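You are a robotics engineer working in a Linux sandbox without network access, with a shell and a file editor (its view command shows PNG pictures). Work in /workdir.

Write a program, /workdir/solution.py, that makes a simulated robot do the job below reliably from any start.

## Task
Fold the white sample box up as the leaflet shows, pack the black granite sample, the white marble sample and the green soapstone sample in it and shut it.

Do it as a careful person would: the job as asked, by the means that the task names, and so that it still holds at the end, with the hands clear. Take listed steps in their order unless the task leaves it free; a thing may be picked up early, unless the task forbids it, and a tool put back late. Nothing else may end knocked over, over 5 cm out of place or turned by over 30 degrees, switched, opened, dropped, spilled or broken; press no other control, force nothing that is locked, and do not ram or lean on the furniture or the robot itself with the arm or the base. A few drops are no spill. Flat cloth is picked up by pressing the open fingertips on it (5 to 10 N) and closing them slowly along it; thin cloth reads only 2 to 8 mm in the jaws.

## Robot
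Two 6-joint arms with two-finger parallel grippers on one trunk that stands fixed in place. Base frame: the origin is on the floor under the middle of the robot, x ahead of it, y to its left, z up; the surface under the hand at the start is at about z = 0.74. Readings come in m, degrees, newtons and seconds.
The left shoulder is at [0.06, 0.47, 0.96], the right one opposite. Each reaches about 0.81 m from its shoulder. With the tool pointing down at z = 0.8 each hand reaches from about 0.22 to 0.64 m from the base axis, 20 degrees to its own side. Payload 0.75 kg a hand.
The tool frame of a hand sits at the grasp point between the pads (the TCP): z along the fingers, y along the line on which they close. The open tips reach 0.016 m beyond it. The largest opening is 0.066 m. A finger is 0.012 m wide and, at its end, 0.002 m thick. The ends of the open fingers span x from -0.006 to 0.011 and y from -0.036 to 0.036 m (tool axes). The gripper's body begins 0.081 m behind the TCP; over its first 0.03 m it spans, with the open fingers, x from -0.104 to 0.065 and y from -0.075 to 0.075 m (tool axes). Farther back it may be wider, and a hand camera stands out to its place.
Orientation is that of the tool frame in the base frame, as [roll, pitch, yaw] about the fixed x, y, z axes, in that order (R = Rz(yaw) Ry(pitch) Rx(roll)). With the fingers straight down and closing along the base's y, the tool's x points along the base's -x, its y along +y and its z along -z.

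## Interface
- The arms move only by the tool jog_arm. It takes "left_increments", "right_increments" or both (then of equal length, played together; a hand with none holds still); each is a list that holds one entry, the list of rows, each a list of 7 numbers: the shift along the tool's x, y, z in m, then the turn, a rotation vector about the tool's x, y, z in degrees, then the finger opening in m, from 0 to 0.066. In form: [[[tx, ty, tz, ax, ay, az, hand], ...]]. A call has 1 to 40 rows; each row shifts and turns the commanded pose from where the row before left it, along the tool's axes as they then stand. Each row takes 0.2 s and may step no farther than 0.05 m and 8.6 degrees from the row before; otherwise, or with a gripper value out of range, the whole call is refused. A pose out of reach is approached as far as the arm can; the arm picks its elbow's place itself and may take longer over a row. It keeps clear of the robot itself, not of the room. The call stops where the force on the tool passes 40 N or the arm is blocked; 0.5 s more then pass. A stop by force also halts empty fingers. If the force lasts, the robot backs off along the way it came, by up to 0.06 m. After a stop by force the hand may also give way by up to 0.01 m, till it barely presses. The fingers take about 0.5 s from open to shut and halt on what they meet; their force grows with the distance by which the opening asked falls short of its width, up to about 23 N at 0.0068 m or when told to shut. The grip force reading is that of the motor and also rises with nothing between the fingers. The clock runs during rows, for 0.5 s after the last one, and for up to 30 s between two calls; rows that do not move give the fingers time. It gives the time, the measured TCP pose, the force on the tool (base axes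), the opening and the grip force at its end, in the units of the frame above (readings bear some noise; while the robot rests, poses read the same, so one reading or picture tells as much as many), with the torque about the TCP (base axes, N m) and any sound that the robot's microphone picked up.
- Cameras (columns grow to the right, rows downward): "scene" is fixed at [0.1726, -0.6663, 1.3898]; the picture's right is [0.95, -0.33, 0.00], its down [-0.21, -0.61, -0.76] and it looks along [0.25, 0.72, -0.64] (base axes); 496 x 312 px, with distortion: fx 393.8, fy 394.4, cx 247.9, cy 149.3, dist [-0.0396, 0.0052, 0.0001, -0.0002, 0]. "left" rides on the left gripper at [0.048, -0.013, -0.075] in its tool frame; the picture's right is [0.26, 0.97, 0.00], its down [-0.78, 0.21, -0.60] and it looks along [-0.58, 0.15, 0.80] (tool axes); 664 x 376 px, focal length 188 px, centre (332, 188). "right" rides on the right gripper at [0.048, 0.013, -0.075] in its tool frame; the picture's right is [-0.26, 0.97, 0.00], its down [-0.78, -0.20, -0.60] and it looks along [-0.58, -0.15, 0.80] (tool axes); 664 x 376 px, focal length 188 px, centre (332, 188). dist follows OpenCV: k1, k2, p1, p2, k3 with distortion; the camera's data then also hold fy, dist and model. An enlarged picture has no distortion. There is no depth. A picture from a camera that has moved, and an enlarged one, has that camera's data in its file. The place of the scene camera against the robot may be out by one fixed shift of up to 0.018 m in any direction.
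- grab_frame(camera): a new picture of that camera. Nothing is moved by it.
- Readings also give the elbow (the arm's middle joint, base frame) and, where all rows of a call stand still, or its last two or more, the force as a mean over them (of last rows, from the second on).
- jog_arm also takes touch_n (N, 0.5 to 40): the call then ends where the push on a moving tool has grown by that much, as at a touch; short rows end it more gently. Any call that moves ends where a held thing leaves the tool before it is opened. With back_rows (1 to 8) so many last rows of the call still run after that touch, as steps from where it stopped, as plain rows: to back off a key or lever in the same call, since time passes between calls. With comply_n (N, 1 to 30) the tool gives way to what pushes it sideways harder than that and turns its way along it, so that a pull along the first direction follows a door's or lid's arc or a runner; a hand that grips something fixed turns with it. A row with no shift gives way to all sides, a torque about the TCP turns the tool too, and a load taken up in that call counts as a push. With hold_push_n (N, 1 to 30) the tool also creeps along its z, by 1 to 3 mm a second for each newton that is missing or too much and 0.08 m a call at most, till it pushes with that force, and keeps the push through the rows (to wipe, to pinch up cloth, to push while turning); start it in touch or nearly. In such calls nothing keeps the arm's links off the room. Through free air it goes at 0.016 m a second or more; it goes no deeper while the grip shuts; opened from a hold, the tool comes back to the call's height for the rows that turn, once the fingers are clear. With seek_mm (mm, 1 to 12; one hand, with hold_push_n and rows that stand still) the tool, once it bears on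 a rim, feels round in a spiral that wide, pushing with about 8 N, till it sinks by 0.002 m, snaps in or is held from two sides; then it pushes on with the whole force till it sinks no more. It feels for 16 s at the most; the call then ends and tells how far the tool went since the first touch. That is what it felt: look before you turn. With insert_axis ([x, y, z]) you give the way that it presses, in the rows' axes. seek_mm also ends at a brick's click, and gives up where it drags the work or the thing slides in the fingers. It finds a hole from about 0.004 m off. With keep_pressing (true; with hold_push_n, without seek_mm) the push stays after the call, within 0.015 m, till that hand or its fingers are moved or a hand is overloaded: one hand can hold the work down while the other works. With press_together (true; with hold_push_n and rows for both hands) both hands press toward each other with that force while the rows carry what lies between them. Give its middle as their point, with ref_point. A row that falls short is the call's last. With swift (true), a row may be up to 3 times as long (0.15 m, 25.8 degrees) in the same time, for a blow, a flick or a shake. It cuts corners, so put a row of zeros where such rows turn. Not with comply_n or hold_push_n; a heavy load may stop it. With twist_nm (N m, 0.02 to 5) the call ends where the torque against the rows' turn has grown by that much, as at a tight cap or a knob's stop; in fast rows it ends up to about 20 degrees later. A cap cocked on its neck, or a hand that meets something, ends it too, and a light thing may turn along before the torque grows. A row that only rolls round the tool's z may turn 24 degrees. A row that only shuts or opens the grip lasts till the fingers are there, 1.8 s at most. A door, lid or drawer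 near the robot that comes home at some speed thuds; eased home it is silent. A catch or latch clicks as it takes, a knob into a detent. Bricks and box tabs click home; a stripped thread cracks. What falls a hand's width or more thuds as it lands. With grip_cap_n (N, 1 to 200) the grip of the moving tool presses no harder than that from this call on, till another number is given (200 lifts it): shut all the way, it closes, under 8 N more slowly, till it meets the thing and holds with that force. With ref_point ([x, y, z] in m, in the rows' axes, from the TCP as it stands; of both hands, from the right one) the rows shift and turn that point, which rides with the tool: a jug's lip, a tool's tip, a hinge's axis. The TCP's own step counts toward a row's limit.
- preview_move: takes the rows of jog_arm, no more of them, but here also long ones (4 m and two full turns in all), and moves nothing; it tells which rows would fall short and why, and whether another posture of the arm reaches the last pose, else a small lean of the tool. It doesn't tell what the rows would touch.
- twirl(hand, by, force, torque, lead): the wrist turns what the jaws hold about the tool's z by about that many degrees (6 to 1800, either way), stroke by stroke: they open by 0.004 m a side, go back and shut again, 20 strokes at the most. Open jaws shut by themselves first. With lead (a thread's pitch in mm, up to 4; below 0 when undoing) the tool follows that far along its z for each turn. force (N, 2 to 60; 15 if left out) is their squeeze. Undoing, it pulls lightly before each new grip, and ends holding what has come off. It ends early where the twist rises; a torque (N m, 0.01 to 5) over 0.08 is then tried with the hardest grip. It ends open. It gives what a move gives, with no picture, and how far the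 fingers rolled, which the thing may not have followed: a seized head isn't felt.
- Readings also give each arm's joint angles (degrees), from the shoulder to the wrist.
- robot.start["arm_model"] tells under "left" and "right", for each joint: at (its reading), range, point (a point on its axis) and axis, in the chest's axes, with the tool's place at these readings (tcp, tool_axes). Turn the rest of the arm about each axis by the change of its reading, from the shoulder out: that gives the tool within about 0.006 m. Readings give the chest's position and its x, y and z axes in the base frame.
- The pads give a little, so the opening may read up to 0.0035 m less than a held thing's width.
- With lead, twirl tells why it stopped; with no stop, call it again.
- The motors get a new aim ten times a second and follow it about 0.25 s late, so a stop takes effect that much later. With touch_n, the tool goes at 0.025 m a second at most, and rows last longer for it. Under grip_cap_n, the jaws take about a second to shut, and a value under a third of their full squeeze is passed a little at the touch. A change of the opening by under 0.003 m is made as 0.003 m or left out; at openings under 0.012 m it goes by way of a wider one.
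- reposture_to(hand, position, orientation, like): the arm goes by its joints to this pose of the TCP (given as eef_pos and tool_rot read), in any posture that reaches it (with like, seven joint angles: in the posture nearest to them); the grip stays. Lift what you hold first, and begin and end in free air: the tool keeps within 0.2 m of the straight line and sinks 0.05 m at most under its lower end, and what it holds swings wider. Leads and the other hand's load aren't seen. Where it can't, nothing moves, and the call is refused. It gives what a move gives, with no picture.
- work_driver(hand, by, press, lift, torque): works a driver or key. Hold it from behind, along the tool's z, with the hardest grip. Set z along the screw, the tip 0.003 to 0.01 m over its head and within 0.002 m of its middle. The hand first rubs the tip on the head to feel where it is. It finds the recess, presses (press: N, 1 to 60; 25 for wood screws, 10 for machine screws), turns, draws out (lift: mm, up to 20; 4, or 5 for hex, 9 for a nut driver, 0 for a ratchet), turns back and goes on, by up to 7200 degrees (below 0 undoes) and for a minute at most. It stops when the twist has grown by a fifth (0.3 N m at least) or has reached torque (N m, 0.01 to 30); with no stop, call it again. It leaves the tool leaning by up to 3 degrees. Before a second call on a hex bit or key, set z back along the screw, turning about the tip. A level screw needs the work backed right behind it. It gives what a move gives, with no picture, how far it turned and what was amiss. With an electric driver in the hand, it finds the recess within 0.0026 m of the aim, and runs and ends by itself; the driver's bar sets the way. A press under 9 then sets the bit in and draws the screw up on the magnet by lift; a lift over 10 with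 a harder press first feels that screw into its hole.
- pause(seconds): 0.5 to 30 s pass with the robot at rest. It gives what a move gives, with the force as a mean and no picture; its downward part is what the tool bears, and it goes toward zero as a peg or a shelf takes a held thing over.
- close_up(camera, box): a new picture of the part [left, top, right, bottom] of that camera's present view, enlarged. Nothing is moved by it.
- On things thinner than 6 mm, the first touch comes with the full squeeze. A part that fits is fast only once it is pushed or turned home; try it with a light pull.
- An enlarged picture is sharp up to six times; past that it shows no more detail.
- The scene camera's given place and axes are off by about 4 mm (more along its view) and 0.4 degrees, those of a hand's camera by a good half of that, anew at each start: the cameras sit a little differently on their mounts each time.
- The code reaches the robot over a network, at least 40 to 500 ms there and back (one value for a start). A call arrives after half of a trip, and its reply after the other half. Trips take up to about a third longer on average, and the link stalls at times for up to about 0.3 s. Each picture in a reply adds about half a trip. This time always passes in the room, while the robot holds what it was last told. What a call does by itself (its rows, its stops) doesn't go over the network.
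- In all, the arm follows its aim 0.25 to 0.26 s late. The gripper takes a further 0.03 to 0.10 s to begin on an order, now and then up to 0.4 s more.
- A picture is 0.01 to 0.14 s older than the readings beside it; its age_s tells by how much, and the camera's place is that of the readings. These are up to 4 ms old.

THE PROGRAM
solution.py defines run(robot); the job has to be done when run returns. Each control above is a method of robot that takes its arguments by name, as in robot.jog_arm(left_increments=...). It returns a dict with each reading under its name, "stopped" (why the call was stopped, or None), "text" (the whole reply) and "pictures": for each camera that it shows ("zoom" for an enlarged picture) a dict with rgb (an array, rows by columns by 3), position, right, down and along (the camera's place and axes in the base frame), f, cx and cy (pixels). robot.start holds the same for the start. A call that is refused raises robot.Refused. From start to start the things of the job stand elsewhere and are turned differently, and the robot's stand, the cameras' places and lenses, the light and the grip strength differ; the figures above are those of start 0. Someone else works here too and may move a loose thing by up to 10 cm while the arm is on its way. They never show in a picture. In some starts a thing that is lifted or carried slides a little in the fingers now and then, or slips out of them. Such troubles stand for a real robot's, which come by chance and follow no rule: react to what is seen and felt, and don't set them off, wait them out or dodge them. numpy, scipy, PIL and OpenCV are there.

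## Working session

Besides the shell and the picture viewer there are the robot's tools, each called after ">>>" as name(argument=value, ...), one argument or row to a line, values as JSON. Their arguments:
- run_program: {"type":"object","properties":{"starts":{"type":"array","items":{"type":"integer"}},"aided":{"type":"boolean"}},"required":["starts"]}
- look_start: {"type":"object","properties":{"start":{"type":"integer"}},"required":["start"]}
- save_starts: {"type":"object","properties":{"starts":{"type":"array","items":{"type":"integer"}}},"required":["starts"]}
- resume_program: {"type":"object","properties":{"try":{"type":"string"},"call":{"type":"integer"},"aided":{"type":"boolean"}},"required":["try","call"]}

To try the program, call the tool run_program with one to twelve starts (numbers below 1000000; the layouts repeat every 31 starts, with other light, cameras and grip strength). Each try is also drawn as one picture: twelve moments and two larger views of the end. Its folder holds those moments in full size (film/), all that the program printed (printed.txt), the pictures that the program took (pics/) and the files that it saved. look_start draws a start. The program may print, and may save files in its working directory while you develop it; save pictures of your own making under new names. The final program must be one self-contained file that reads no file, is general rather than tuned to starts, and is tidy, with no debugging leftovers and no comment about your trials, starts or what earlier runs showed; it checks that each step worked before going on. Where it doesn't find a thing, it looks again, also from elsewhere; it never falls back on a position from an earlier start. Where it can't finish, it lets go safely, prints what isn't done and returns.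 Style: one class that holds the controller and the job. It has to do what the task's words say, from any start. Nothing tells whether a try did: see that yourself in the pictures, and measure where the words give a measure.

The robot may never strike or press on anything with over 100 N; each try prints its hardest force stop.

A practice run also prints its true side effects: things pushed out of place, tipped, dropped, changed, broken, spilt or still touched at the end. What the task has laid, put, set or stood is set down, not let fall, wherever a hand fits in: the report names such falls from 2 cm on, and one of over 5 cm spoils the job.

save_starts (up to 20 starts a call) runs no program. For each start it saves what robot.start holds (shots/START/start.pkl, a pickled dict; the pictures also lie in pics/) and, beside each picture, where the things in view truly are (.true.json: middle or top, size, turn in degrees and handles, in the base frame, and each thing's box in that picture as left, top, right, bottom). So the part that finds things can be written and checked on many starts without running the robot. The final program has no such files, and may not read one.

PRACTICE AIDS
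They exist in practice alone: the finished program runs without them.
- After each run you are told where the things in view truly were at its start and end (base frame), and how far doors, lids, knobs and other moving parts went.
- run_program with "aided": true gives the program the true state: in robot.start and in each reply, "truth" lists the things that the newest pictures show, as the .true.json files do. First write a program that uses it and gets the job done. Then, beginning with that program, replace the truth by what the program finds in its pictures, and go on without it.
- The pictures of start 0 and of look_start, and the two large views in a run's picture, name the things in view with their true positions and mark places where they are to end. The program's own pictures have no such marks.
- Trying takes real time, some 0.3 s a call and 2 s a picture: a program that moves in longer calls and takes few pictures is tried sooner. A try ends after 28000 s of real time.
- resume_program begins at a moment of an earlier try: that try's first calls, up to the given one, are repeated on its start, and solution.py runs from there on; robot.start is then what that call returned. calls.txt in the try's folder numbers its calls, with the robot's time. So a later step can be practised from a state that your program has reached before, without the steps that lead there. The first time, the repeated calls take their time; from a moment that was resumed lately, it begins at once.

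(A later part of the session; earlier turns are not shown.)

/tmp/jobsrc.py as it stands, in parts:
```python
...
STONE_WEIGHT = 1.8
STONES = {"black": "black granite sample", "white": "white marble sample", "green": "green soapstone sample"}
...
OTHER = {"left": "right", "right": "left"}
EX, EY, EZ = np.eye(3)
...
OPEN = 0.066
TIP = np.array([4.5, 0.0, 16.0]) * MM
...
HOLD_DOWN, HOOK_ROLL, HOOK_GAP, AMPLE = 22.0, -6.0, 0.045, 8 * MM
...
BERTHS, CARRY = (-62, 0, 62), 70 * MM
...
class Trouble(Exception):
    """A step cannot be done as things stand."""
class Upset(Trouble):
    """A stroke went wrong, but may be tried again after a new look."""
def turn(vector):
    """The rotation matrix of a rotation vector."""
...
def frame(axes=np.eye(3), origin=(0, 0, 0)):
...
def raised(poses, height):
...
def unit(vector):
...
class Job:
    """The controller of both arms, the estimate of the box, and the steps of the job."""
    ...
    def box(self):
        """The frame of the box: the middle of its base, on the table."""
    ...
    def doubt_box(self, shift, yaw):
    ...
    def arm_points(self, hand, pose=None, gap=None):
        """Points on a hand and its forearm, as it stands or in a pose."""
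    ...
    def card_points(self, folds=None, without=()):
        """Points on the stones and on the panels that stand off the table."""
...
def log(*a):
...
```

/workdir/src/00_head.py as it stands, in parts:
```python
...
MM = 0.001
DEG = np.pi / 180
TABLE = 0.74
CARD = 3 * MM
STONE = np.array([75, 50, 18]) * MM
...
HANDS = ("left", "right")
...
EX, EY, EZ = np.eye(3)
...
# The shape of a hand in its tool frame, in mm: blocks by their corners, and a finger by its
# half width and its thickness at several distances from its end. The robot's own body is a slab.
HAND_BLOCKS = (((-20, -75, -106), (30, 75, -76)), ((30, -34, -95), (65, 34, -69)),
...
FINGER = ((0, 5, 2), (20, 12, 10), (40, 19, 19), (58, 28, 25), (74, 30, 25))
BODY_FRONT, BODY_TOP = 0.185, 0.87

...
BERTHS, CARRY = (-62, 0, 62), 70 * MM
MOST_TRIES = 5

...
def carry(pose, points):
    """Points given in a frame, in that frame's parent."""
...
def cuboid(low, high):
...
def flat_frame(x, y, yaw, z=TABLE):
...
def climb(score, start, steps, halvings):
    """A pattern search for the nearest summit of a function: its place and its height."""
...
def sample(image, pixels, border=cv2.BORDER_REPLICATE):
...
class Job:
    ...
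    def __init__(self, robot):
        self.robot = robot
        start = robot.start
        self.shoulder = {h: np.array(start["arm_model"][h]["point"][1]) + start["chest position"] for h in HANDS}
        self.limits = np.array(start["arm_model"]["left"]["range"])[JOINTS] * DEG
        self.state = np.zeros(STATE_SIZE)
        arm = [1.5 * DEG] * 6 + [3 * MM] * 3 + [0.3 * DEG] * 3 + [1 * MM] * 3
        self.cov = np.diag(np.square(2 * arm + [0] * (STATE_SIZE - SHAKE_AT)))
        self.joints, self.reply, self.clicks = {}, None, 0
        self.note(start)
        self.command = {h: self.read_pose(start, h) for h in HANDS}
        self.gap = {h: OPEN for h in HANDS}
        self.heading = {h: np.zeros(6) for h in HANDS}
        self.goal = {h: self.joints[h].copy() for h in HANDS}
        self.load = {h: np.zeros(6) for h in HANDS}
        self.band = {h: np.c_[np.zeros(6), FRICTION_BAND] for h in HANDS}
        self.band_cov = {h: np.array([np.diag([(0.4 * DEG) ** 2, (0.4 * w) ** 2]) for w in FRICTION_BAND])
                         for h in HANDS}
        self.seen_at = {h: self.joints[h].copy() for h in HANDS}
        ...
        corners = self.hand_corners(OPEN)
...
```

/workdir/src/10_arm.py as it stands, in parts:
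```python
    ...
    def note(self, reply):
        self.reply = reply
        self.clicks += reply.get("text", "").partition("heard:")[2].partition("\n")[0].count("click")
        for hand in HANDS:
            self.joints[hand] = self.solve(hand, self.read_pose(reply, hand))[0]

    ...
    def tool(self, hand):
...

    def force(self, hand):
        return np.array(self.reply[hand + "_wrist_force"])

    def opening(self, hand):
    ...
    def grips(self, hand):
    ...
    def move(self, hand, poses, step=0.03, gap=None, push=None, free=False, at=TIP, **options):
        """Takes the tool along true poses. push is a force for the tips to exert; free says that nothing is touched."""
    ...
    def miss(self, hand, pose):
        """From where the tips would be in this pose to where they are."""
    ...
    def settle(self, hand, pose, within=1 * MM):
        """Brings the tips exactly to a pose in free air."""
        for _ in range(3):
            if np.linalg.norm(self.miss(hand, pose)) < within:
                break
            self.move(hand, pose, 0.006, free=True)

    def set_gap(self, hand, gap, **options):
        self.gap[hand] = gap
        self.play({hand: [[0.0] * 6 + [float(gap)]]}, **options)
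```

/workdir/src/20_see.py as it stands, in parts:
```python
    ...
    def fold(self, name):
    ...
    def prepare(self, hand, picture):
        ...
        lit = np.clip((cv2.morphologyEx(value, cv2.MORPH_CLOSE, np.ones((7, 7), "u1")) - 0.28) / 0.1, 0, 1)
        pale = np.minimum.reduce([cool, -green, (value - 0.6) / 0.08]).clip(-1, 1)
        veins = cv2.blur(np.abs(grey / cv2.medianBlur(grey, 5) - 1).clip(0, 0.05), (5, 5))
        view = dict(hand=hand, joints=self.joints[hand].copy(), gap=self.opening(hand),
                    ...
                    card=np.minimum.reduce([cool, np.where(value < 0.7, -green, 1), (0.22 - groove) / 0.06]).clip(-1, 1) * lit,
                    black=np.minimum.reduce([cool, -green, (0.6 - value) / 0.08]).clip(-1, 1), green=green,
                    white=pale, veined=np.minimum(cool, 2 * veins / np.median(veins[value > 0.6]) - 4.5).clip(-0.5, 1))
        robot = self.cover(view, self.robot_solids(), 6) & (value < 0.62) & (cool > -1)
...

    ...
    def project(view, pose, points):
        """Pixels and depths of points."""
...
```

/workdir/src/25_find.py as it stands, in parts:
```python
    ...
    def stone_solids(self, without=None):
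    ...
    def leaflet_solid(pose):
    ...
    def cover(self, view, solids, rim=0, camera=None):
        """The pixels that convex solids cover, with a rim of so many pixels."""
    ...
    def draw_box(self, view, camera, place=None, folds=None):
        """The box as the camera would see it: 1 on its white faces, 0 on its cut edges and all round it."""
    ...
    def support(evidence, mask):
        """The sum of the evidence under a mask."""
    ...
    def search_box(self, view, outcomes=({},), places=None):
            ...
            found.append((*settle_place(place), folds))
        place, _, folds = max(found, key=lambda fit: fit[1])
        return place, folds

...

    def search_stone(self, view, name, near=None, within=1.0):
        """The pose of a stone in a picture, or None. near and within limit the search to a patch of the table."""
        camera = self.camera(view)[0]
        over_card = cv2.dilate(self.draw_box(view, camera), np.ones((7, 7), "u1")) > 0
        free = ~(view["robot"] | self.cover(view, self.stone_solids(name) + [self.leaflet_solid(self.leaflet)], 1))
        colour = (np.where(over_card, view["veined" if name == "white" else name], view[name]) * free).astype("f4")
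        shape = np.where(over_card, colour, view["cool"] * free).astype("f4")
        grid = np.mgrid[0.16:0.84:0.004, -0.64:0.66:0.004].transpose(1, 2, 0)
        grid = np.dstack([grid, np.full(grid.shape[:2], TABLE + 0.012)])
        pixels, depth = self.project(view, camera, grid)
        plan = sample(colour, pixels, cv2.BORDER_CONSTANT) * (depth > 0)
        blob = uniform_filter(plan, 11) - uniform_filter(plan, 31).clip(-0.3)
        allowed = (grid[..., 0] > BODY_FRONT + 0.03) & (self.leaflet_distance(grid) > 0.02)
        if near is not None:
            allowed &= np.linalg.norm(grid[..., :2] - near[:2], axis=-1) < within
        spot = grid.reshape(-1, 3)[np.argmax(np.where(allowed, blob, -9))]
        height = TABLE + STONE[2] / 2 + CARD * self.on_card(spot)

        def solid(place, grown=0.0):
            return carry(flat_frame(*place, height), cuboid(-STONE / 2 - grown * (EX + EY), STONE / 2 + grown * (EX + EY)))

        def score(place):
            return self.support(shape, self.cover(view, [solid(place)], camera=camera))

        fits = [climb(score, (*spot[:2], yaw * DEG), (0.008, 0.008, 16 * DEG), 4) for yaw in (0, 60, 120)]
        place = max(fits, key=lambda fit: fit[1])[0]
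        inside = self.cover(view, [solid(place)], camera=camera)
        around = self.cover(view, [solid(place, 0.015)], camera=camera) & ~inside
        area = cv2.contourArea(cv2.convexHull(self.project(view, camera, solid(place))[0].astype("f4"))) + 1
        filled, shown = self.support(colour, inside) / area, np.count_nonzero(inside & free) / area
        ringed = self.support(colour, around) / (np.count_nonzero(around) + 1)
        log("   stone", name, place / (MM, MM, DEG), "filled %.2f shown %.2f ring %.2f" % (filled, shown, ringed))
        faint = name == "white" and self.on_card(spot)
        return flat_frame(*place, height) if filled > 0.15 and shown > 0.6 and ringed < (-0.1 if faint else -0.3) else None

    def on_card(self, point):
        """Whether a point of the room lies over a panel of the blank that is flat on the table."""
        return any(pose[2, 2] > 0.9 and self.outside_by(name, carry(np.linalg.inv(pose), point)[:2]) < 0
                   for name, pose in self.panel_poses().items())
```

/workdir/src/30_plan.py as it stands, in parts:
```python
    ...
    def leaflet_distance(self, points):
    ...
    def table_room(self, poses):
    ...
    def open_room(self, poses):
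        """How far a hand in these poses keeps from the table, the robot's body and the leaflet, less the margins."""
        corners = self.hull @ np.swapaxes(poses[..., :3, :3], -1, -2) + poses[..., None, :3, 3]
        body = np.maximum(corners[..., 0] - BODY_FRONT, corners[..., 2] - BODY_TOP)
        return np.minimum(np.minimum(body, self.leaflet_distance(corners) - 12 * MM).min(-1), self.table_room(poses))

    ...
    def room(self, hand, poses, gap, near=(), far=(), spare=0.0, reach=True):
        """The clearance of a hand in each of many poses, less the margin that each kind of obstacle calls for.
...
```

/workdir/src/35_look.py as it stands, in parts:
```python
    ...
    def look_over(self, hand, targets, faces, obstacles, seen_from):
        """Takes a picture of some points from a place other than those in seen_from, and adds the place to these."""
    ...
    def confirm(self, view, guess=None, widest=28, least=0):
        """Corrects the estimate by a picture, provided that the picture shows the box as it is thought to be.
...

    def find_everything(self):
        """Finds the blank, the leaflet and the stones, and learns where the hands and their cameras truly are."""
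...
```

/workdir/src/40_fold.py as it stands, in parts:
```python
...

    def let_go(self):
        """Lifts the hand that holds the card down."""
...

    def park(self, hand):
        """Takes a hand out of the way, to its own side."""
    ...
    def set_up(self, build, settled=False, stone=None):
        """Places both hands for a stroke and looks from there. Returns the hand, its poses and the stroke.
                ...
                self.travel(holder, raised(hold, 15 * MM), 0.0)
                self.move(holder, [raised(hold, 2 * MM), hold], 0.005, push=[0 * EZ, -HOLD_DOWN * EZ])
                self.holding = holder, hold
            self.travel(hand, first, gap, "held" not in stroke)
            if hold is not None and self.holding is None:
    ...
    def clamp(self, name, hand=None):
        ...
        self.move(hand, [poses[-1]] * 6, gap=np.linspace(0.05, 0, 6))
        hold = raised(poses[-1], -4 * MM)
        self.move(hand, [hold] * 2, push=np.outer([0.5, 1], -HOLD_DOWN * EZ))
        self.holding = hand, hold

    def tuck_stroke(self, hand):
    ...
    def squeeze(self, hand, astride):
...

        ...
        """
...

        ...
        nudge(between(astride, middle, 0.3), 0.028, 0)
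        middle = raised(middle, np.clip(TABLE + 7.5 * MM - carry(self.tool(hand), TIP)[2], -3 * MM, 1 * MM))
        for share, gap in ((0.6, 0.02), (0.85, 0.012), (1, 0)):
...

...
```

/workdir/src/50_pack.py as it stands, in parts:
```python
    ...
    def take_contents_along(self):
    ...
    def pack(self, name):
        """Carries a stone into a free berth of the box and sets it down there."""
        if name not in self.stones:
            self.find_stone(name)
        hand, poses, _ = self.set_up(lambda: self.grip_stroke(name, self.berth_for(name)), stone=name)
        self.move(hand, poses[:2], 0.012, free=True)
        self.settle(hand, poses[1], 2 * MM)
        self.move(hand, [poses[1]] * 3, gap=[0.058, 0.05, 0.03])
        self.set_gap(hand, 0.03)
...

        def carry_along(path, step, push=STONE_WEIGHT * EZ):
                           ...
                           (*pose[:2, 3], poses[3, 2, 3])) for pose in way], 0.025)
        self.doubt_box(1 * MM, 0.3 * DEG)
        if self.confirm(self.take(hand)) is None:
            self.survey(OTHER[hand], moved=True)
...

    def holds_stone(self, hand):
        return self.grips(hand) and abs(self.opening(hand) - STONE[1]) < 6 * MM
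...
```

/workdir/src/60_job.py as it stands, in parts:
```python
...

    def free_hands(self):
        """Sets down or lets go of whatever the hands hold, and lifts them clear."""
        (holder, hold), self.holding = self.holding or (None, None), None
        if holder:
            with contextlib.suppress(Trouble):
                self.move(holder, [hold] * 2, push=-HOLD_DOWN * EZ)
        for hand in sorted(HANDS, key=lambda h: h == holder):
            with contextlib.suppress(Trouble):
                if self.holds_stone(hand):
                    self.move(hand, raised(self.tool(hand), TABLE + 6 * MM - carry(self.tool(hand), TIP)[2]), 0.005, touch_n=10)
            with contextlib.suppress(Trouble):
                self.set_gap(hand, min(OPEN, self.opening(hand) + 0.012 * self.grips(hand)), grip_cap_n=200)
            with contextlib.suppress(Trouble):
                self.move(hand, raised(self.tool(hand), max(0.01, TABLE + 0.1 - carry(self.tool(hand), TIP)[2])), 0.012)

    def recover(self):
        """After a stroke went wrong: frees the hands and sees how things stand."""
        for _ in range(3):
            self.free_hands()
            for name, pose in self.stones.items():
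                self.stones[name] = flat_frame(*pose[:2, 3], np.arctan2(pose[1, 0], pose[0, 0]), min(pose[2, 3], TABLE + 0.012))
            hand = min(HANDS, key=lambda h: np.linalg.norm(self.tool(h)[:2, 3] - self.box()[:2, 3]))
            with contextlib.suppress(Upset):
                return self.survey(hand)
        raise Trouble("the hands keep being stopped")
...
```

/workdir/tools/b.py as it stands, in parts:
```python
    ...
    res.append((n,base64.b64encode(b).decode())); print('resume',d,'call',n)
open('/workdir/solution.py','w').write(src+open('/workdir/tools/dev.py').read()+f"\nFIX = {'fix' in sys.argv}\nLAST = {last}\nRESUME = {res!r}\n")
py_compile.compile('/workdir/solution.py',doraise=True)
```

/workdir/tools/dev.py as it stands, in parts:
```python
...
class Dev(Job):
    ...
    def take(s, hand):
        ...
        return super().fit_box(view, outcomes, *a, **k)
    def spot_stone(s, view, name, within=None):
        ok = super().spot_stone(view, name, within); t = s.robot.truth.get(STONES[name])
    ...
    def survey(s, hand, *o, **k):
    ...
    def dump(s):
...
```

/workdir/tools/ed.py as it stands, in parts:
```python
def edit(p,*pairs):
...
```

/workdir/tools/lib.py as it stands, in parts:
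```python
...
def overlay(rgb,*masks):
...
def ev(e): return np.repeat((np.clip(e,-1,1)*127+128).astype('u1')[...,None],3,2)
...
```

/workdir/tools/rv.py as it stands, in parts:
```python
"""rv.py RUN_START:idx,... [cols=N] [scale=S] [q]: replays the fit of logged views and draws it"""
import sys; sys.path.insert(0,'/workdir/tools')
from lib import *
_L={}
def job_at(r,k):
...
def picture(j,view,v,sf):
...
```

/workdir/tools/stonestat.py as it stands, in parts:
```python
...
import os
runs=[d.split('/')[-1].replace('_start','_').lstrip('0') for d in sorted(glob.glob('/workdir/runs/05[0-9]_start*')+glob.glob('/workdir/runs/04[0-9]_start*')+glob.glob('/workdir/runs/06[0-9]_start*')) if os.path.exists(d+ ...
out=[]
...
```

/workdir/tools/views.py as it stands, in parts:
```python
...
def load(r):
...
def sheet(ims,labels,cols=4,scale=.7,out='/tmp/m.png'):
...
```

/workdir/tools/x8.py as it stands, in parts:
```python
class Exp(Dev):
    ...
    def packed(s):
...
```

```bash
cd /workdir && cat > /tmp/e.py <<'E'
import sys; sys.path.insert(0,'/workdir/tools')
from ed import edit
edit('src/00_head.py',
 ("The robot's own body is a slab.","The robot's own body is a slab,\n# and walls may stand at the ends of the table."),
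 ("BODY_FRONT, BODY_TOP = 0.185, 0.87","BODY_FRONT, BODY_TOP, TABLE_END = 0.185, 0.87, 0.63"),
 ("MOST_TRIES = 5","MOST_TRIES = 6"))
edit('src/10_arm.py',
 ("""                for hand in HANDS:
                    self.command[hand], self.goal""","""                for hand in HANDS if reply["stopped"] else rows:
                    self.command[hand], self.goal"""))
edit('src/20_see.py',
 ("pale = np.minimum.reduce([cool, -green, (value - 0.6) / 0.08]).clip(-1, 1)\n","plain = np.minimum(cool, -green)\n"),
 ("black=np.minimum.reduce([cool, -green, (0.6 - value) / 0.08]).clip(-1, 1), green=green,","black=np.minimum(plain, (0.8 - value) / 0.08).clip(-1, 1), green=green,\n                    sooty=np.minimum(plain, (0.6 - value) / 0.08).clip(-1, 1),"),
 ("white=pale, veined","white=np.minimum(plain, (value - 0.7) / 0.08).clip(-1, 1), veined"))
edit('src/25_find.py',
 (("    def search_stone(","    def on_card("),'''    def search_stone(self, view, name, near=None, within=1.0):
        """The pose of a stone in a picture, or None. near and within limit the search to a patch of the table."""
        camera = self.camera(view)[0]
        over_card = cv2.dilate(self.draw_box(view, camera), np.ones((7, 7), "u1")) > 0
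        free = ~(view["robot"] | self.cover(view, self.stone_solids(name) + [self.leaflet_solid(self.leaflet)], 1))
        against_card = {"white": "veined", "black": "sooty"}.get(name, name)
        colour = (np.where(over_card, view[against_card], view[name]) * free).astype("f4")
        shape = np.where(over_card, colour, view["cool"] * free).astype("f4")
        grid = np.mgrid[0.16:0.84:0.004, -0.66:0.66:0.004, TABLE + 0.012:1:1].transpose(1, 2, 3, 0)[:, :, 0]
        pixels, depth = self.project(view, camera, grid)
        plan = sample(colour, pixels, cv2.BORDER_CONSTANT) * (depth > 0)
        blob = uniform_filter(plan, 11) - uniform_filter(plan, 31).clip(-0.3)
        allowed = (grid[..., 0] > BODY_FRONT + 0.03) & (np.abs(grid[..., 1]) < TABLE_END - 0.04)
        allowed &= (self.leaflet_distance(grid) > 0.02) & (depth > 0)
        if near is not None:
            allowed &= np.linalg.norm(grid[..., :2] - near[:2], axis=-1) < within
        for _ in range(3 if near is None else 1):
            spot = grid.reshape(-1, 3)[np.argmax(np.where(allowed, blob, -9))]
            pose = self.fit_stone(view, name, spot, colour, shape, free)
            if pose is not None:
                return pose
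            allowed &= np.linalg.norm(grid - spot, axis=-1) > 0.07
        return None

    def fit_stone(self, view, name, spot, colour, shape, free):
        """Fits a stone's outline to the evidence about a spot. Returns its pose, if it is a stone that lies there."""
        camera, on_card = self.camera(view)[0], self.on_card(spot)
        height = TABLE + STONE[2] / 2 + CARD * on_card

        def solid(place, grown=0.0):
            half = STONE / 2 + grown * (EX + EY)
            return carry(flat_frame(*place, height), cuboid(-half, half))

        def score(place):
            return self.support(shape, self.cover(view, [solid(place)], camera=camera))

        fits = [climb(score, (*spot[:2], yaw * DEG), (0.008, 0.008, 16 * DEG), 4) for yaw in (0, 60, 120)]
        place = max(fits, key=lambda fit: fit[1])[0]
        inside = self.cover(view, [solid(place)], camera=camera)
        around = self.cover(view, [solid(place, 0.015)], camera=camera) & ~inside
        area = cv2.contourArea(cv2.convexHull(self.project(view, camera, solid(place))[0].astype("f4"))) + 1
        filled, shown = self.support(colour, inside) / area, np.count_nonzero(inside & free) / area
        ringed = self.support(shape, around) / (np.count_nonzero(around) + 1)
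        strayed = np.linalg.norm(place[:2] - spot[:2])
        log("   stone", name, place / (MM, MM, DEG), "filled %.2f shown %.2f ring %.2f" % (filled, shown, ringed))
        self.debug = place, filled, shown, ringed, strayed, score(place) / area, on_card, area
        fits = filled > 0.15 and shown > 0.6 and ringed < (-0.1 if name == "white" and on_card else -0.4) and strayed < 0.04
        return flat_frame(*place, height) if fits else None

'''))
edit('src/30_plan.py',
 ('''keeps from the table, the robot's body and the leaflet, less the margins."""''','''keeps from the table, the walls, the robot's body and the leaflet."""'''),
 ("        return np.minimum(np.minimum(body, self.leaflet_distance(corners) - 12 * MM).min(-1), self.table_room(poses))",
  "        room = np.minimum.reduce([body, TABLE_END - np.abs(corners[..., 1]), self.leaflet_distance(corners) - 12 * MM])\n        return np.minimum(room.min(-1), self.table_room(poses))"))
edit('src/25_find.py',
 ("        place, _, folds = max(found, key=lambda fit: fit[1])\n","        place, _, folds = max(found, key=lambda fit: fit[1] + BENEFIT * (fit is found[0]))\n"))
edit('src/00_head.py',("MOST_TRIES = 6","MOST_TRIES = 6\nBENEFIT = 800     # square millimetres of card that the likeliest outcome of a stroke is credited with"))
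E
python3 /tmp/e.py; cat tools/ed.py; cat > tools/stoneeval.py <<'E'
import sys; sys.path.insert(0,'/workdir/tools')
from rv import *
import os
part=int(sys.argv[1])
runs=[d.split('/')[-1].replace('_start','_').lstrip('0') for d in sorted(glob.glob('/workdir/runs/05[2-9]_start*')+glob.glob('/workdir/runs/06[0-9]_start*')) if os.path.exists(d+'/log.pkl')][part::2]
out=[]
for r in runs:
    L=load(r)
    if 'arm_model' not in L['start'] or L['start']['t']>1: continue
    for k,v in enumerate(L['views']):
        if not v.get('tstones') or (8<k<44 and k%4): continue
        j,view,v=job_at(r,k)
        if k<2: w=L['views'][min(6,len(L['views'])-1)]; j.state=w['state'].copy(); j.leaflet=w['leaflet']
        elif k+1<len(L['views']): j.state=L['views'][k+1]['state'].copy()
        if j.leaflet is None or j.fold('back')>5 or 35e-3<view['gap']<53e-3: continue
        cam=j.camera(view)[0]
        T={n:t or L['views'][7]['tstones'][n] for n,t in v['tstones'].items()}
        if not all(T.values()): continue
        j.stones={n:flat_frame(*t['centre'][:2],t['yaw']*DEG+np.pi/2,t['centre'][2]) for n,t in T.items()}
        for n,t in T.items():
            P=j.stones[n]; c=carry(P,cuboid(-STONE/2,STONE/2)); m=j.cover(view,[c],camera=cam); px,d=j.project(view,cam,c)
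            vis=(m&~view['robot']).sum()/(cv2.contourArea(cv2.convexHull(px.astype('f4')))+1) if d.min()>0 else 0
            p=j.search_stone(view,n)
            out.append((r,k,n,vis,None if p is None else np.linalg.norm(p[:2,3]-P[:2,3])/MM,None if p is None else (np.arctan2(p[1,0],p[0,0])/DEG-t['yaw'])%180-90,j.on_card(P[:3,3]),j.debug))
pickle.dump(out,open(f'/tmp/se{part}.pkl','wb'))
E
cat > tools/stonerep.py <<'E'
import pickle,numpy as np
out=sum((pickle.load(open(f'/tmp/se{k}.pkl','rb')) for k in (0,1)),[])
for n in ('black','white','green'):
  for card in (False,True):
    o=[x for x in out if x[2]==n and x[6]==card]; vis=[x for x in o if x[3]>0.85]
    print(n,card,len(o),'visible',len(vis),'found',sum(x[4] is not None and x[4]<25 for x in vis),'false',sum(x[4] is not None and x[4]>=25 for x in o),'yaw>8',sum(x[4] is not None and x[4]<25 and abs(x[5])>8 for x in o))
    good=np.array([x[7][1:6] for x in o if x[4] is not None and x[4]<25]); print('   good',np.percentile(good,[2,10,50,98],axis=0).T.round(2).tolist() if len(good) else '')
    for x in [x for x in o if x[4] is not None and x[4]>=25][:7]: print('   FALSE',x[:2],'vis %.2f err %.0f'%x[3:5],(x[7][0][:2]*1000).round(),np.round(x[7][1:],2))
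    print('   missed',[x[:2] for x in vis if x[4] is None][:8])
E
time (python3 tools/stoneeval.py 0 & python3 tools/stoneeval.py 1; wait); python3 tools/stonerep.py
```

```text
def edit(p,*pairs):
    p='/workdir/'+p; s=open(p).read()
    for a,b in pairs:
        if isinstance(a,tuple):
            i=s.index(a[0]); j=s.index(a[1],i) if a[1] else len(s); s=s[:i]+b+s[j:]
        else:
            assert a in s,(p,a); s=s.replace(a,b)
    open(p,'w').write(s)
black False 478 visible 98 found 63 false 57 yaw>8 2
   good [[0.18, 0.26, 0.46, 0.77], [0.61, 0.74, 1.02, 1.06], [-1.0, -1.0, -0.98, -0.8], [0.0, 0.0, 0.01, 0.02], [0.34, 0.42, 0.66, 0.95]]
   FALSE ('52_1', 36) vis 0.00 err 413 [588.  75.] [ 4.10000e-01  1.05000e+00 -6.80000e-01  2.00000e-02  4.10000e-01
  1.00000e+00  1.44958e+03]
   FALSE ('52_1', 40) vis 0.00 err 438 [612.  61.] [ 2.9000e-01  9.0000e-01 -4.4000e-01  2.0000e-02  2.9000e-01  1.0000e+00
  9.4712e+02]
   FALSE ('52_1', 45) vis 0.06 err 286 [438. 142.] [ 3.40000e-01  1.06000e+00 -6.70000e-01  1.00000e-02  3.40000e-01
  1.00000e+00  1.04094e+03]
   FALSE ('52_1', 49) vis 0.35 err 262 [436. 166.] [ 7.50000e-01  9.20000e-01 -4.10000e-01  2.00000e-02  8.00000e-01
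  0.00000e+00  3.06435e+03]
   FALSE ('52_1', 50) vis 0.00 err 319 [464. 116.] [ 5.60000e-01  1.04000e+00 -4.30000e-01  1.00000e-02  5.60000e-01
  1.00000e+00  1.95818e+03]
   FALSE ('52_20', 40) vis 0.01 err 298 [492. 115.] [ 3.50000e-01  6.50000e-01 -4.40000e-01  2.00000e-02  3.50000e-01
  1.00000e+00  3.62052e+03]
   FALSE ('52_20', 44) vis 0.01 err 304 [510. 120.] [ 4.70000e-01  8.50000e-01 -4.90000e-01  2.00000e-02  4.70000e-01
  0.00000e+00  2.89302e+03]
   missed [('52_1', 2), ('52_31', 7), ('53_10', 2), ('53_3', 4), ('53_3', 20), ('53_3', 32), ('53_5', 12), ('56_13', 6)]
black True 87 visible 30 found 12 false 17 yaw>8 1
   good [[0.62, 0.67, 0.83, 0.97], [0.81, 0.87, 1.02, 1.03], [-0.9, -0.84, -0.55, -0.42], [0.01, 0.02, 0.02, 0.03], [0.62, 0.67, 0.83, 0.97]]
   FALSE ('52_1', 63) vis 0.80 err 95 [472.  22.] [ 4.00000e-01  6.50000e-01 -5.60000e-01  2.00000e-02  4.00000e-01
  1.00000e+00  7.56294e+03]
   FALSE ('53_3', 56) vis 0.74 err 161 [486.  45.] [ 6.50000e-01  8.20000e-01 -4.60000e-01  2.00000e-02  6.50000e-01
  1.00000e+00  9.16216e+03]
   FALSE ('53_3', 59) vis 0.73 err 31 [314. -40.] [ 4.600000e-01  7.900000e-01 -4.300000e-01  1.000000e-02  4.600000e-01
  1.000000e+00  1.197168e+04]
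   FALSE ('56_13', 58) vis 0.39 err 104 [482. 110.] [ 6.50000e-01  8.60000e-01 -4.20000e-01  2.00000e-02  6.50000e-01
  1.00000e+00  1.71399e+03]
   FALSE ('56_13', 61) vis 0.87 err 91 [487.  24.] [ 3.400000e-01  6.800000e-01 -5.300000e-01  1.000000e-02  3.400000e-01
  1.000000e+00  1.014338e+04]
   FALSE ('56_13', 66) vis 0.82 err 94 [489.  20.] [ 2.80000e-01  6.60000e-01 -5.70000e-01  2.00000e-02  2.80000e-01
  1.00000e+00  7.61318e+03]
   FALSE ('52_12', 49) vis 1.03 err 25 [408.  33.] [ 9.00000e-01  1.02000e+00 -4.50000e-01  2.00000e-02  9.00000e-01
  1.00000e+00  9.53269e+03]
   missed [('52_1', 56), ('52_1', 58), ('52_1', 60), ('53_10', 59), ('53_14', 53), ('53_3', 53), ('56_11', 62), ('56_5', 60)]
white False 510 visible 140 found 131 false 68 yaw>8 7
   good [[0.28, 0.36, 0.62, 1.0], [0.7, 0.82, 1.03, 1.09], [-0.99, -0.99, -0.94, -0.54], [0.0, 0.0, 0.01, 0.03], [0.59, 0.7, 0.87, 1.06]]
   FALSE ('52_1', 28) vis 0.00 err 419 [268.  33.] [ 1.90000e-01  1.03000e+00 -7.10000e-01  2.00000e-02  2.00000e-01
  0.00000e+00  4.53998e+03]
   FALSE ('52_1', 36) vis 0.38 err 325 [566.  50.] [ 2.00000e-01  1.04000e+00 -5.10000e-01  2.00000e-02  2.00000e-01
  1.00000e+00  2.06129e+03]
   FALSE ('52_1', 40) vis 0.55 err 408 [545. -36.] [ 2.10000e-01  1.05000e+00 -4.50000e-01  1.00000e-02  2.10000e-01
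  1.00000e+00  1.32432e+03]
   FALSE ('52_20', 7) vis 0.86 err 285 [328. 220.] [ 6.6000e-01  8.6000e-01 -1.1000e-01  3.0000e-02  6.6000e-01  1.0000e+00
  3.6564e+02]
   FALSE ('52_20', 45) vis 0.19 err 287 [346. 159.] [ 3.30000e-01  8.50000e-01 -2.80000e-01  3.00000e-02  3.30000e-01
  1.00000e+00  2.92748e+03]
   FALSE ('52_20', 53) vis 0.13 err 285 [347. 160.] [ 4.30000e-01  8.50000e-01 -2.60000e-01  3.00000e-02  4.30000e-01
  1.00000e+00  2.89878e+03]
   FALSE ('52_31', 7) vis 1.08 err 297 [392. 136.] [ 2.3000e-01  1.0600e+00 -2.4000e-01  3.0000e-02  2.3000e-01  1.0000e+00
  9.4882e+02]
   missed [('53_3', 20), ('56_17', 28)]
white True 55 visible 27 found 2 false 7 yaw>8 2
   good [[0.23, 0.23, 0.24, 0.26], [0.95, 0.96, 1.02, 1.02], [-0.17, -0.16, -0.11, -0.11], [0.02, 0.02, 0.02, 0.03], [0.23, 0.23, 0.24, 0.26]]
   FALSE ('52_1', 58) vis 1.06 err 154 [315. 128.] [ 2.30000e-01  8.10000e-01 -4.20000e-01  2.00000e-02  2.30000e-01
  0.00000e+00  1.49189e+03]
   FALSE ('52_1', 60) vis 1.03 err 42 [453.  90.] [ 3.00000e-01  1.03000e+00 -1.70000e-01  2.00000e-02  3.00000e-01
  1.00000e+00  2.84481e+03]
   FALSE ('56_13', 61) vis 1.02 err 30 [454.  78.] [ 2.20000e-01  9.10000e-01 -1.50000e-01  2.00000e-02  2.20000e-01
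  1.00000e+00  5.08902e+03]
   FALSE ('56_5', 57) vis 1.03 err 41 [432. 174.] [ 2.90000e-01  1.02000e+00 -3.50000e-01  1.00000e-02  2.90000e-01
  1.00000e+00  8.03994e+03]
   FALSE ('53_31', 53) vis 0.89 err 158 [336.  11.] [ 2.40000e-01  7.40000e-01 -1.10000e-01  1.00000e-02  2.40000e-01
  1.00000e+00  4.32704e+03]
   FALSE ('53_8', 63) vis 1.02 err 27 [438. -14.] [ 1.6000e-01  1.0200e+00 -1.6000e-01  1.0000e-02  1.6000e-01  1.0000e+00
  5.0047e+03]
   FALSE ('56_16', 52) vis 0.79 err 194 [ 336. -234.] [ 3.2000e-01  1.0300e+00 -4.5000e-01  0.0000e+00  3.2000e-01  1.0000e+00
  3.3128e+03]
   missed [('52_1', 56), ('52_1', 63), ('53_10', 56), ('53_14', 53), ('53_3', 56), ('53_3', 59), ('56_11', 62), ('56_13', 63)]
green False 550 visible 86 found 75 false 0 yaw>8 15
   good [[0.24, 0.29, 0.46, 0.74], [0.66, 0.78, 1.02, 1.07], [-1.0, -1.0, -0.99, -0.76], [0.0, 0.01, 0.01, 0.03], [0.48, 0.57, 0.72, 0.97]]
   missed [('52_20', 8), ('52_31', 6), ('53_10', 53), ('52_3', 36), ('53_20', 8), ('53_20', 20), ('53_31', 6), ('53_31', 47)]
green True 15 visible 15 found 14 false 0 yaw>8 5
   good [[0.37, 0.49, 0.64, 0.71], [0.65, 0.71, 1.02, 1.03], [-0.91, -0.9, -0.83, -0.42], [0.0, 0.0, 0.01, 0.02], [0.37, 0.49, 0.64, 0.71]]
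   missed [('53_31', 53)]
real	4m2.751s
user	7m48.525s
sys	0m1.746s
```

```bash
cd /workdir && cat > /tmp/e.py <<'E'
import sys; sys.path.insert(0,'/workdir/tools')
from ed import edit
edit('src/25_find.py',
 ('''or None. near and within limit the search to a patch of the table."""''','''or None. It is sought on the bare table, or anywhere within reach of near."""'''),
 ("def search_stone(self, view, name, near=None, within=1.0):","def search_stone(self, view, name, near=None, reach=0.0):"),
 ("""        if near is not None:
            allowed &= np.linalg.norm(grid[..., :2] - near[:2], axis=-1) < within
""","""        if near is None:
            allowed &= uniform_filter(sample(over_card.astype("f4"), pixels), 9) < 0.1
        else:
            allowed &= np.linalg.norm(grid[..., :2] - near[:2], axis=-1) < reach
"""),
 ("""        fits = filled > 0.15 and shown > 0.6 and ringed < (-0.1 if name == "white" and on_card else -0.4) and strayed < 0.04
""","""        fits = filled > 0.15 and shown > 0.6 and strayed < 0.04
        fits &= ringed < (-0.1 if name == "white" else -0.4) if on_card else ringed < -0.55 and score(place) > 0.3 * area
"""))
edit('src/35_look.py',
 (("    def spot_stone(","    def find_everything("),'''    def spot_stone(self, view, name, reach=None):
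        """Brings a stone's pose up to date from a picture. Tells whether the picture shows it.

        With a reach, it is sought only so far from where it is thought to be.
        """
        last = self.stones.get(name)
        pose = self.search_stone(view, name, *(() if reach is None else (last[:3, 3], reach)))
        if pose is not None:
            self.stones[name] = pose if last is None or pose[:3, 0] @ last[:3, 0] > 0 else pose @ frame(turn(EZ * np.pi))
        return pose is not None

    def find_stone(self, name):
        """Looks for a stone, first about where it was last seen and then all over the table."""
        known, seen_from = name in self.stones, []
        spots = [(0.42, 0.35), (0.42, -0.3), (0.42, 0.05), (0.55, 0.42), (0.32, 0.45), (0.52, -0.4), (0.32, -0.4)]
        spots = sorted(spots, key=lambda spot: spot[1] > -0.1) if name == "green" else spots
        self.let_go()
        for x, y in ([self.stones[name][:2, 3]] * 3 if known else []) + spots:
            patch = np.array(list(itertools.product(*[np.linspace(-0.1, 0.1, 5)] * 2, [0.0]))) + (x, y, TABLE)
            view = self.look_over("left" if y > 0.05 else "right", patch, 0 * patch + EZ, self.card_points(), seen_from)
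            self.confirm(view)
            if self.spot_stone(view, name) or known and self.spot_stone(view, name, 0.06):
                return
        raise Trouble(f"the {STONES[name]} is nowhere to be seen")

'''))
edit('src/50_pack.py',
 (("        if name not in self.stones:\n","        hand, poses, _ = self.set_up(lambda: self.grip"),""),
 ("""        self.settle(hand, poses[1], 2 * MM)
""","""        if self.miss(hand, poses[1])[2] > 7 * MM:
            raise Upset(f"a finger has landed on the {STONES[name]}")
        self.settle(hand, poses[1], 2 * MM)
"""),
 (("        self.doubt_box(1 * MM, 0.3 * DEG)\n","    def holds_stone("),'''        for _ in range(3):
            self.doubt_box(1 * MM, 0.3 * DEG)
            if self.confirm(self.take(hand)) is None:
                self.survey(OTHER[hand], moved=True)
                self.park(OTHER[hand])
            down = self.box() @ berth
            carry_along([raised(down, CARRY), raised(down, 22 * MM)], 0.01)
            down = frame(origin=-0.7 * self.miss(hand, raised(down, 22 * MM)) * (1, 1, 0)) @ down
            carry_along([raised(down, 8 * MM), down, raised(down, -1 * MM)], 0.004, np.outer([STONE_WEIGHT, STONE_WEIGHT, -4], EZ))
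            if self.miss(hand, down)[2] < 12 * MM:
                break
            carry_along(raised(down, CARRY), 0.012)
        else:
            raise Upset(f"the {STONES[name]} does not reach the bottom of the box")
        self.set_gap(hand, 0.054)
        self.packed[name] = berth @ grip
        self.take_contents_along()
        self.move(hand, raised(down, 0.07), 0.012)

'''))
edit('src/60_job.py',
 (("    def free_hands(","    def recover("),'''    def free_hands(self):
        """Sets down or lets go of whatever the hands hold, and takes them clear of the box and of each other."""
        (holder, hold), self.holding = self.holding or (None, None), None
        if holder:
            with contextlib.suppress(Trouble):
                self.move(holder, [hold] * 2, push=-0.7 * HOLD_DOWN * EZ)
        first, second = sorted(HANDS, key=lambda h: h == holder)
        for hand in (first, second, first):
            with contextlib.suppress(Trouble):
                if self.holds_stone(hand):
                    self.move(hand, raised(self.tool(hand), 6 * MM - self.tip_height(hand)), 0.005, touch_n=10)
            with contextlib.suppress(Trouble):
                self.set_gap(hand, min(OPEN, self.opening(hand) + 0.012 * self.grips(hand)), grip_cap_n=200)
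                if self.tip_height(hand) < 0.085:
                    self.move(hand, raised(self.tool(hand), 0.1 - self.tip_height(hand)), 0.012)
        for hand in HANDS:
            own, others = self.arm_points(hand), self.others(hand)
            aside = frame(origin=0.05 * unit((own.mean(0) - others.mean(0)) * (1, 1, 0))) @ self.tool(hand)
            close = np.linalg.norm(own[:, None] - others, axis=-1).min() < 0.06
            if close and self.room(hand, aside[None], self.gap[hand], self.card_points())[0] > 0:
                with contextlib.suppress(Trouble):
                    self.move(hand, aside, 0.015)

'''))
edit('src/10_arm.py',("    def force(self, hand):","""    def tip_height(self, hand):
        return carry(self.tool(hand), TIP)[2] - TABLE

    def force(self, hand):"""))
edit('src/40_fold.py',
 ("np.clip(TABLE + 7.5 * MM - carry(self.tool(hand), TIP)[2], -3 * MM, 1 * MM)","np.clip(7.5 * MM - self.tip_height(hand), -3 * MM, 1 * MM)"),
 ("""                self.move(holder, [raised(hold, 2 * MM), hold], 0.005, push=[0 * EZ, -HOLD_DOWN * EZ])
                self.holding = holder, hold
""","""                self.hold_down(holder, [raised(hold, 2 * MM), hold], (0, 1))
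"""),
 ("""        hold = raised(poses[-1], -4 * MM)
        self.move(hand, [hold] * 2, push=np.outer([0.5, 1], -HOLD_DOWN * EZ))
        self.holding = hand, hold
""","""        self.hold_down(hand, [raised(poses[-1], -4 * MM)] * 2, (0.5, 1))
"""),
 ("    def let_go(self):",'''    def hold_down(self, hand, poses, ramp):
        """Presses a hand down to hold the card, and eases off what its force exceeds the need."""
        self.move(hand, poses, 0.005, push=np.outer(ramp, -HOLD_DOWN * EZ))
        self.holding, excess = (hand, poses[-1]), np.linalg.norm(self.force(hand)) - HOLD_DOWN
        if excess > 5:
            self.move(hand, poses[-1], push=-(HOLD_DOWN - min(excess - 3, 10)) * EZ)

    def let_go(self):'''))
edit('tools/dev.py',("def spot_stone(s, view, name, within=None):","def spot_stone(s, view, name, within=None):"))
E
python3 /tmp/e.py; sed -i 's/np.round(x\[7\]\[1:\],2))/np.round(x[7][1:7],2))/' tools/stonerep.py; sed -i 's/if not v.get(.tstones.) or (8<k<44 and k%4): continue/if not v.get("tstones") or (k>8 and k%4): continue/' tools/stoneeval.py; time (python3 tools/stoneeval.py 0 & python3 tools/stoneeval.py 1; wait); python3 tools/stonerep.py | grep -v good
```

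```text
black False 377 visible 69 found 47 false 3 yaw>8 2
   FALSE ('52_7', 32) vis 0.00 err 182 [402. 232.] [ 0.26  0.91 -0.6   0.03  0.42  0.  ]
   FALSE ('52_7', 40) vis 1.09 err 32 [492. 424.] [ 0.18  1.08 -0.92  0.03  0.38  0.  ]
   FALSE ('52_7', 56) vis 1.05 err 34 [490. 426.] [ 0.2   0.91 -0.93  0.03  0.33  0.  ]
   missed [('52_1', 2), ('52_31', 7), ('53_10', 2), ('53_3', 4), ('53_3', 20), ('53_3', 32), ('53_5', 12), ('53_5', 48)]
black True 20 visible 6 found 0 false 0 yaw>8 0
   missed [('52_1', 56), ('52_1', 60), ('56_13', 56), ('56_5', 60), ('53_8', 60), ('56_18', 60)]
white False 383 visible 99 found 92 false 0 yaw>8 3
   missed [('52_20', 7), ('52_31', 7), ('56_13', 52), ('56_17', 28), ('53_20', 7), ('53_20', 52), ('53_31', 7)]
white True 14 visible 7 found 0 false 0 yaw>8 0
   missed [('52_1', 56), ('52_1', 60), ('53_10', 56), ('53_3', 56), ('52_12', 52), ('52_7', 64), ('56_18', 60)]
green False 394 visible 56 found 48 false 0 yaw>8 10
   missed [('52_20', 8), ('52_31', 6), ('52_3', 36), ('53_20', 8), ('53_20', 20), ('53_31', 6), ('53_8', 16), ('56_16', 32)]
green True 3 visible 3 found 0 false 0 yaw>8 0
   missed [('53_14', 56), ('56_5', 60), ('56_18', 60)]
real	2m47.968s
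user	5m25.942s
sys	0m1.618s
```

```bash
cd /workdir && cat > /tmp/a.py <<'E'
import sys; sys.path.insert(0,'/workdir/tools')
from rv import *
import jobsrc
out=sum((pickle.load(open(f'/tmp/se{k}.pkl','rb')) for k in (0,1)),[])
ims=[];ls=[]
for x in [x for x in out if x[3]>0.85 and x[4] is None and not x[6] and x[0][:2]!='52'][:24]:
    r,k,n=x[:3]; j,view,v=job_at(r,k); L=load(r) if 0 else None
    import rv; L=rv._L[r]
    j.state=L['views'][k+1]['state'].copy(); cam=j.camera(view)[0]
    t=v['tstones'][n] or L['views'][7]['tstones'][n]; P=flat_frame(*t['centre'][:2],t['yaw']*DEG+np.pi/2,t['centre'][2])
    j.stones={}; fs=Job.fit_stone; res=[]
    j.fit_stone=lambda *a:(fs(j,*a),res.append(j.debug))[0]
    j.search_stone(view,n,P[:3,3],0.01); del j.fit_stone
    print(r,k,n,np.round(res[0][1:6],2).tolist(),round(res[0][7]))
    px=j.project(view,cam,P[:3,3][None])[0][0].astype(int); pad=lambda a:cv2.copyMakeBorder(a,50,50,50,50,0)[px[1]:px[1]+100,px[0]:px[0]+100]
    ims.append(np.hstack([pad(overlay(v['view']['rgb'],view['robot'])),pad(ev(view[n]))])); ls.append(f'{r}:{k}')
sheet(ims,ls,5,1.1)
E
python3 /tmp/a.py
```

```text
53_10 2 black [0.06, 1.06, -0.98, 0.01, 0.23] 576
53_3 4 black [0.01, 1.05, -0.95, 0.02, 0.19] 1277
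53_3 20 black [-0.15, 1.05, -0.66, 0.07, -0.09] 755
53_3 32 black [-0.01, 1.03, -0.96, 0.02, 0.12] 2331
53_5 12 black [0.1, 1.04, -0.79, 0.02, 0.37] 2093
53_5 48 black [0.87, 1.06, -0.17, 0.09, 0.87] 1604
56_13 6 black [0.1, 1.04, -0.94, 0.02, 0.25] 1648
56_13 40 black [0.01, 1.08, -0.95, 0.03, 0.16] 353
56_13 48 black [0.08, 1.07, -0.97, 0.02, 0.27] 639
56_13 52 white [0.67, 0.91, -0.55, 0.01, 0.83] 1024
56_17 28 white [-1.01, 1.01, 0.15, 0.02, 1.0] 751
56_17 44 black [1.02, 1.03, -0.01, 0.16, 1.02] 1468
53_12 48 black [-0.13, 1.07, -0.92, 0.04, 0.1] 520
53_20 7 white [0.41, 0.58, -0.08, 0.0, 0.48] 226
53_20 8 green [-0.14, 1.03, -1.0, 0.01, 0.79] 3480
53_20 20 green [0.22, 1.0, -0.18, 0.02, 0.77] 952
53_20 24 black [0.12, 1.05, -0.85, 0.02, 0.18] 1008
53_20 52 white [0.87, 1.09, -0.07, 0.03, 0.95] 753
53_31 6 green [-0.2, 1.04, -0.99, 0.01, 0.71] 1366
53_31 7 black [-0.26, 1.08, -0.9, 0.03, -0.2] 533
53_31 7 white [-0.04, 1.07, -0.94, 0.01, 0.72] 611
53_8 16 green [-0.96, 1.04, 0.51, 0.04, 0.88] 3016
56_12 24 black [-0.15, 1.03, -0.82, 0.04, 0.08] 1471
56_16 32 green [-1.02, 1.02, 0.13, 0.02, 1.01] 3812
```

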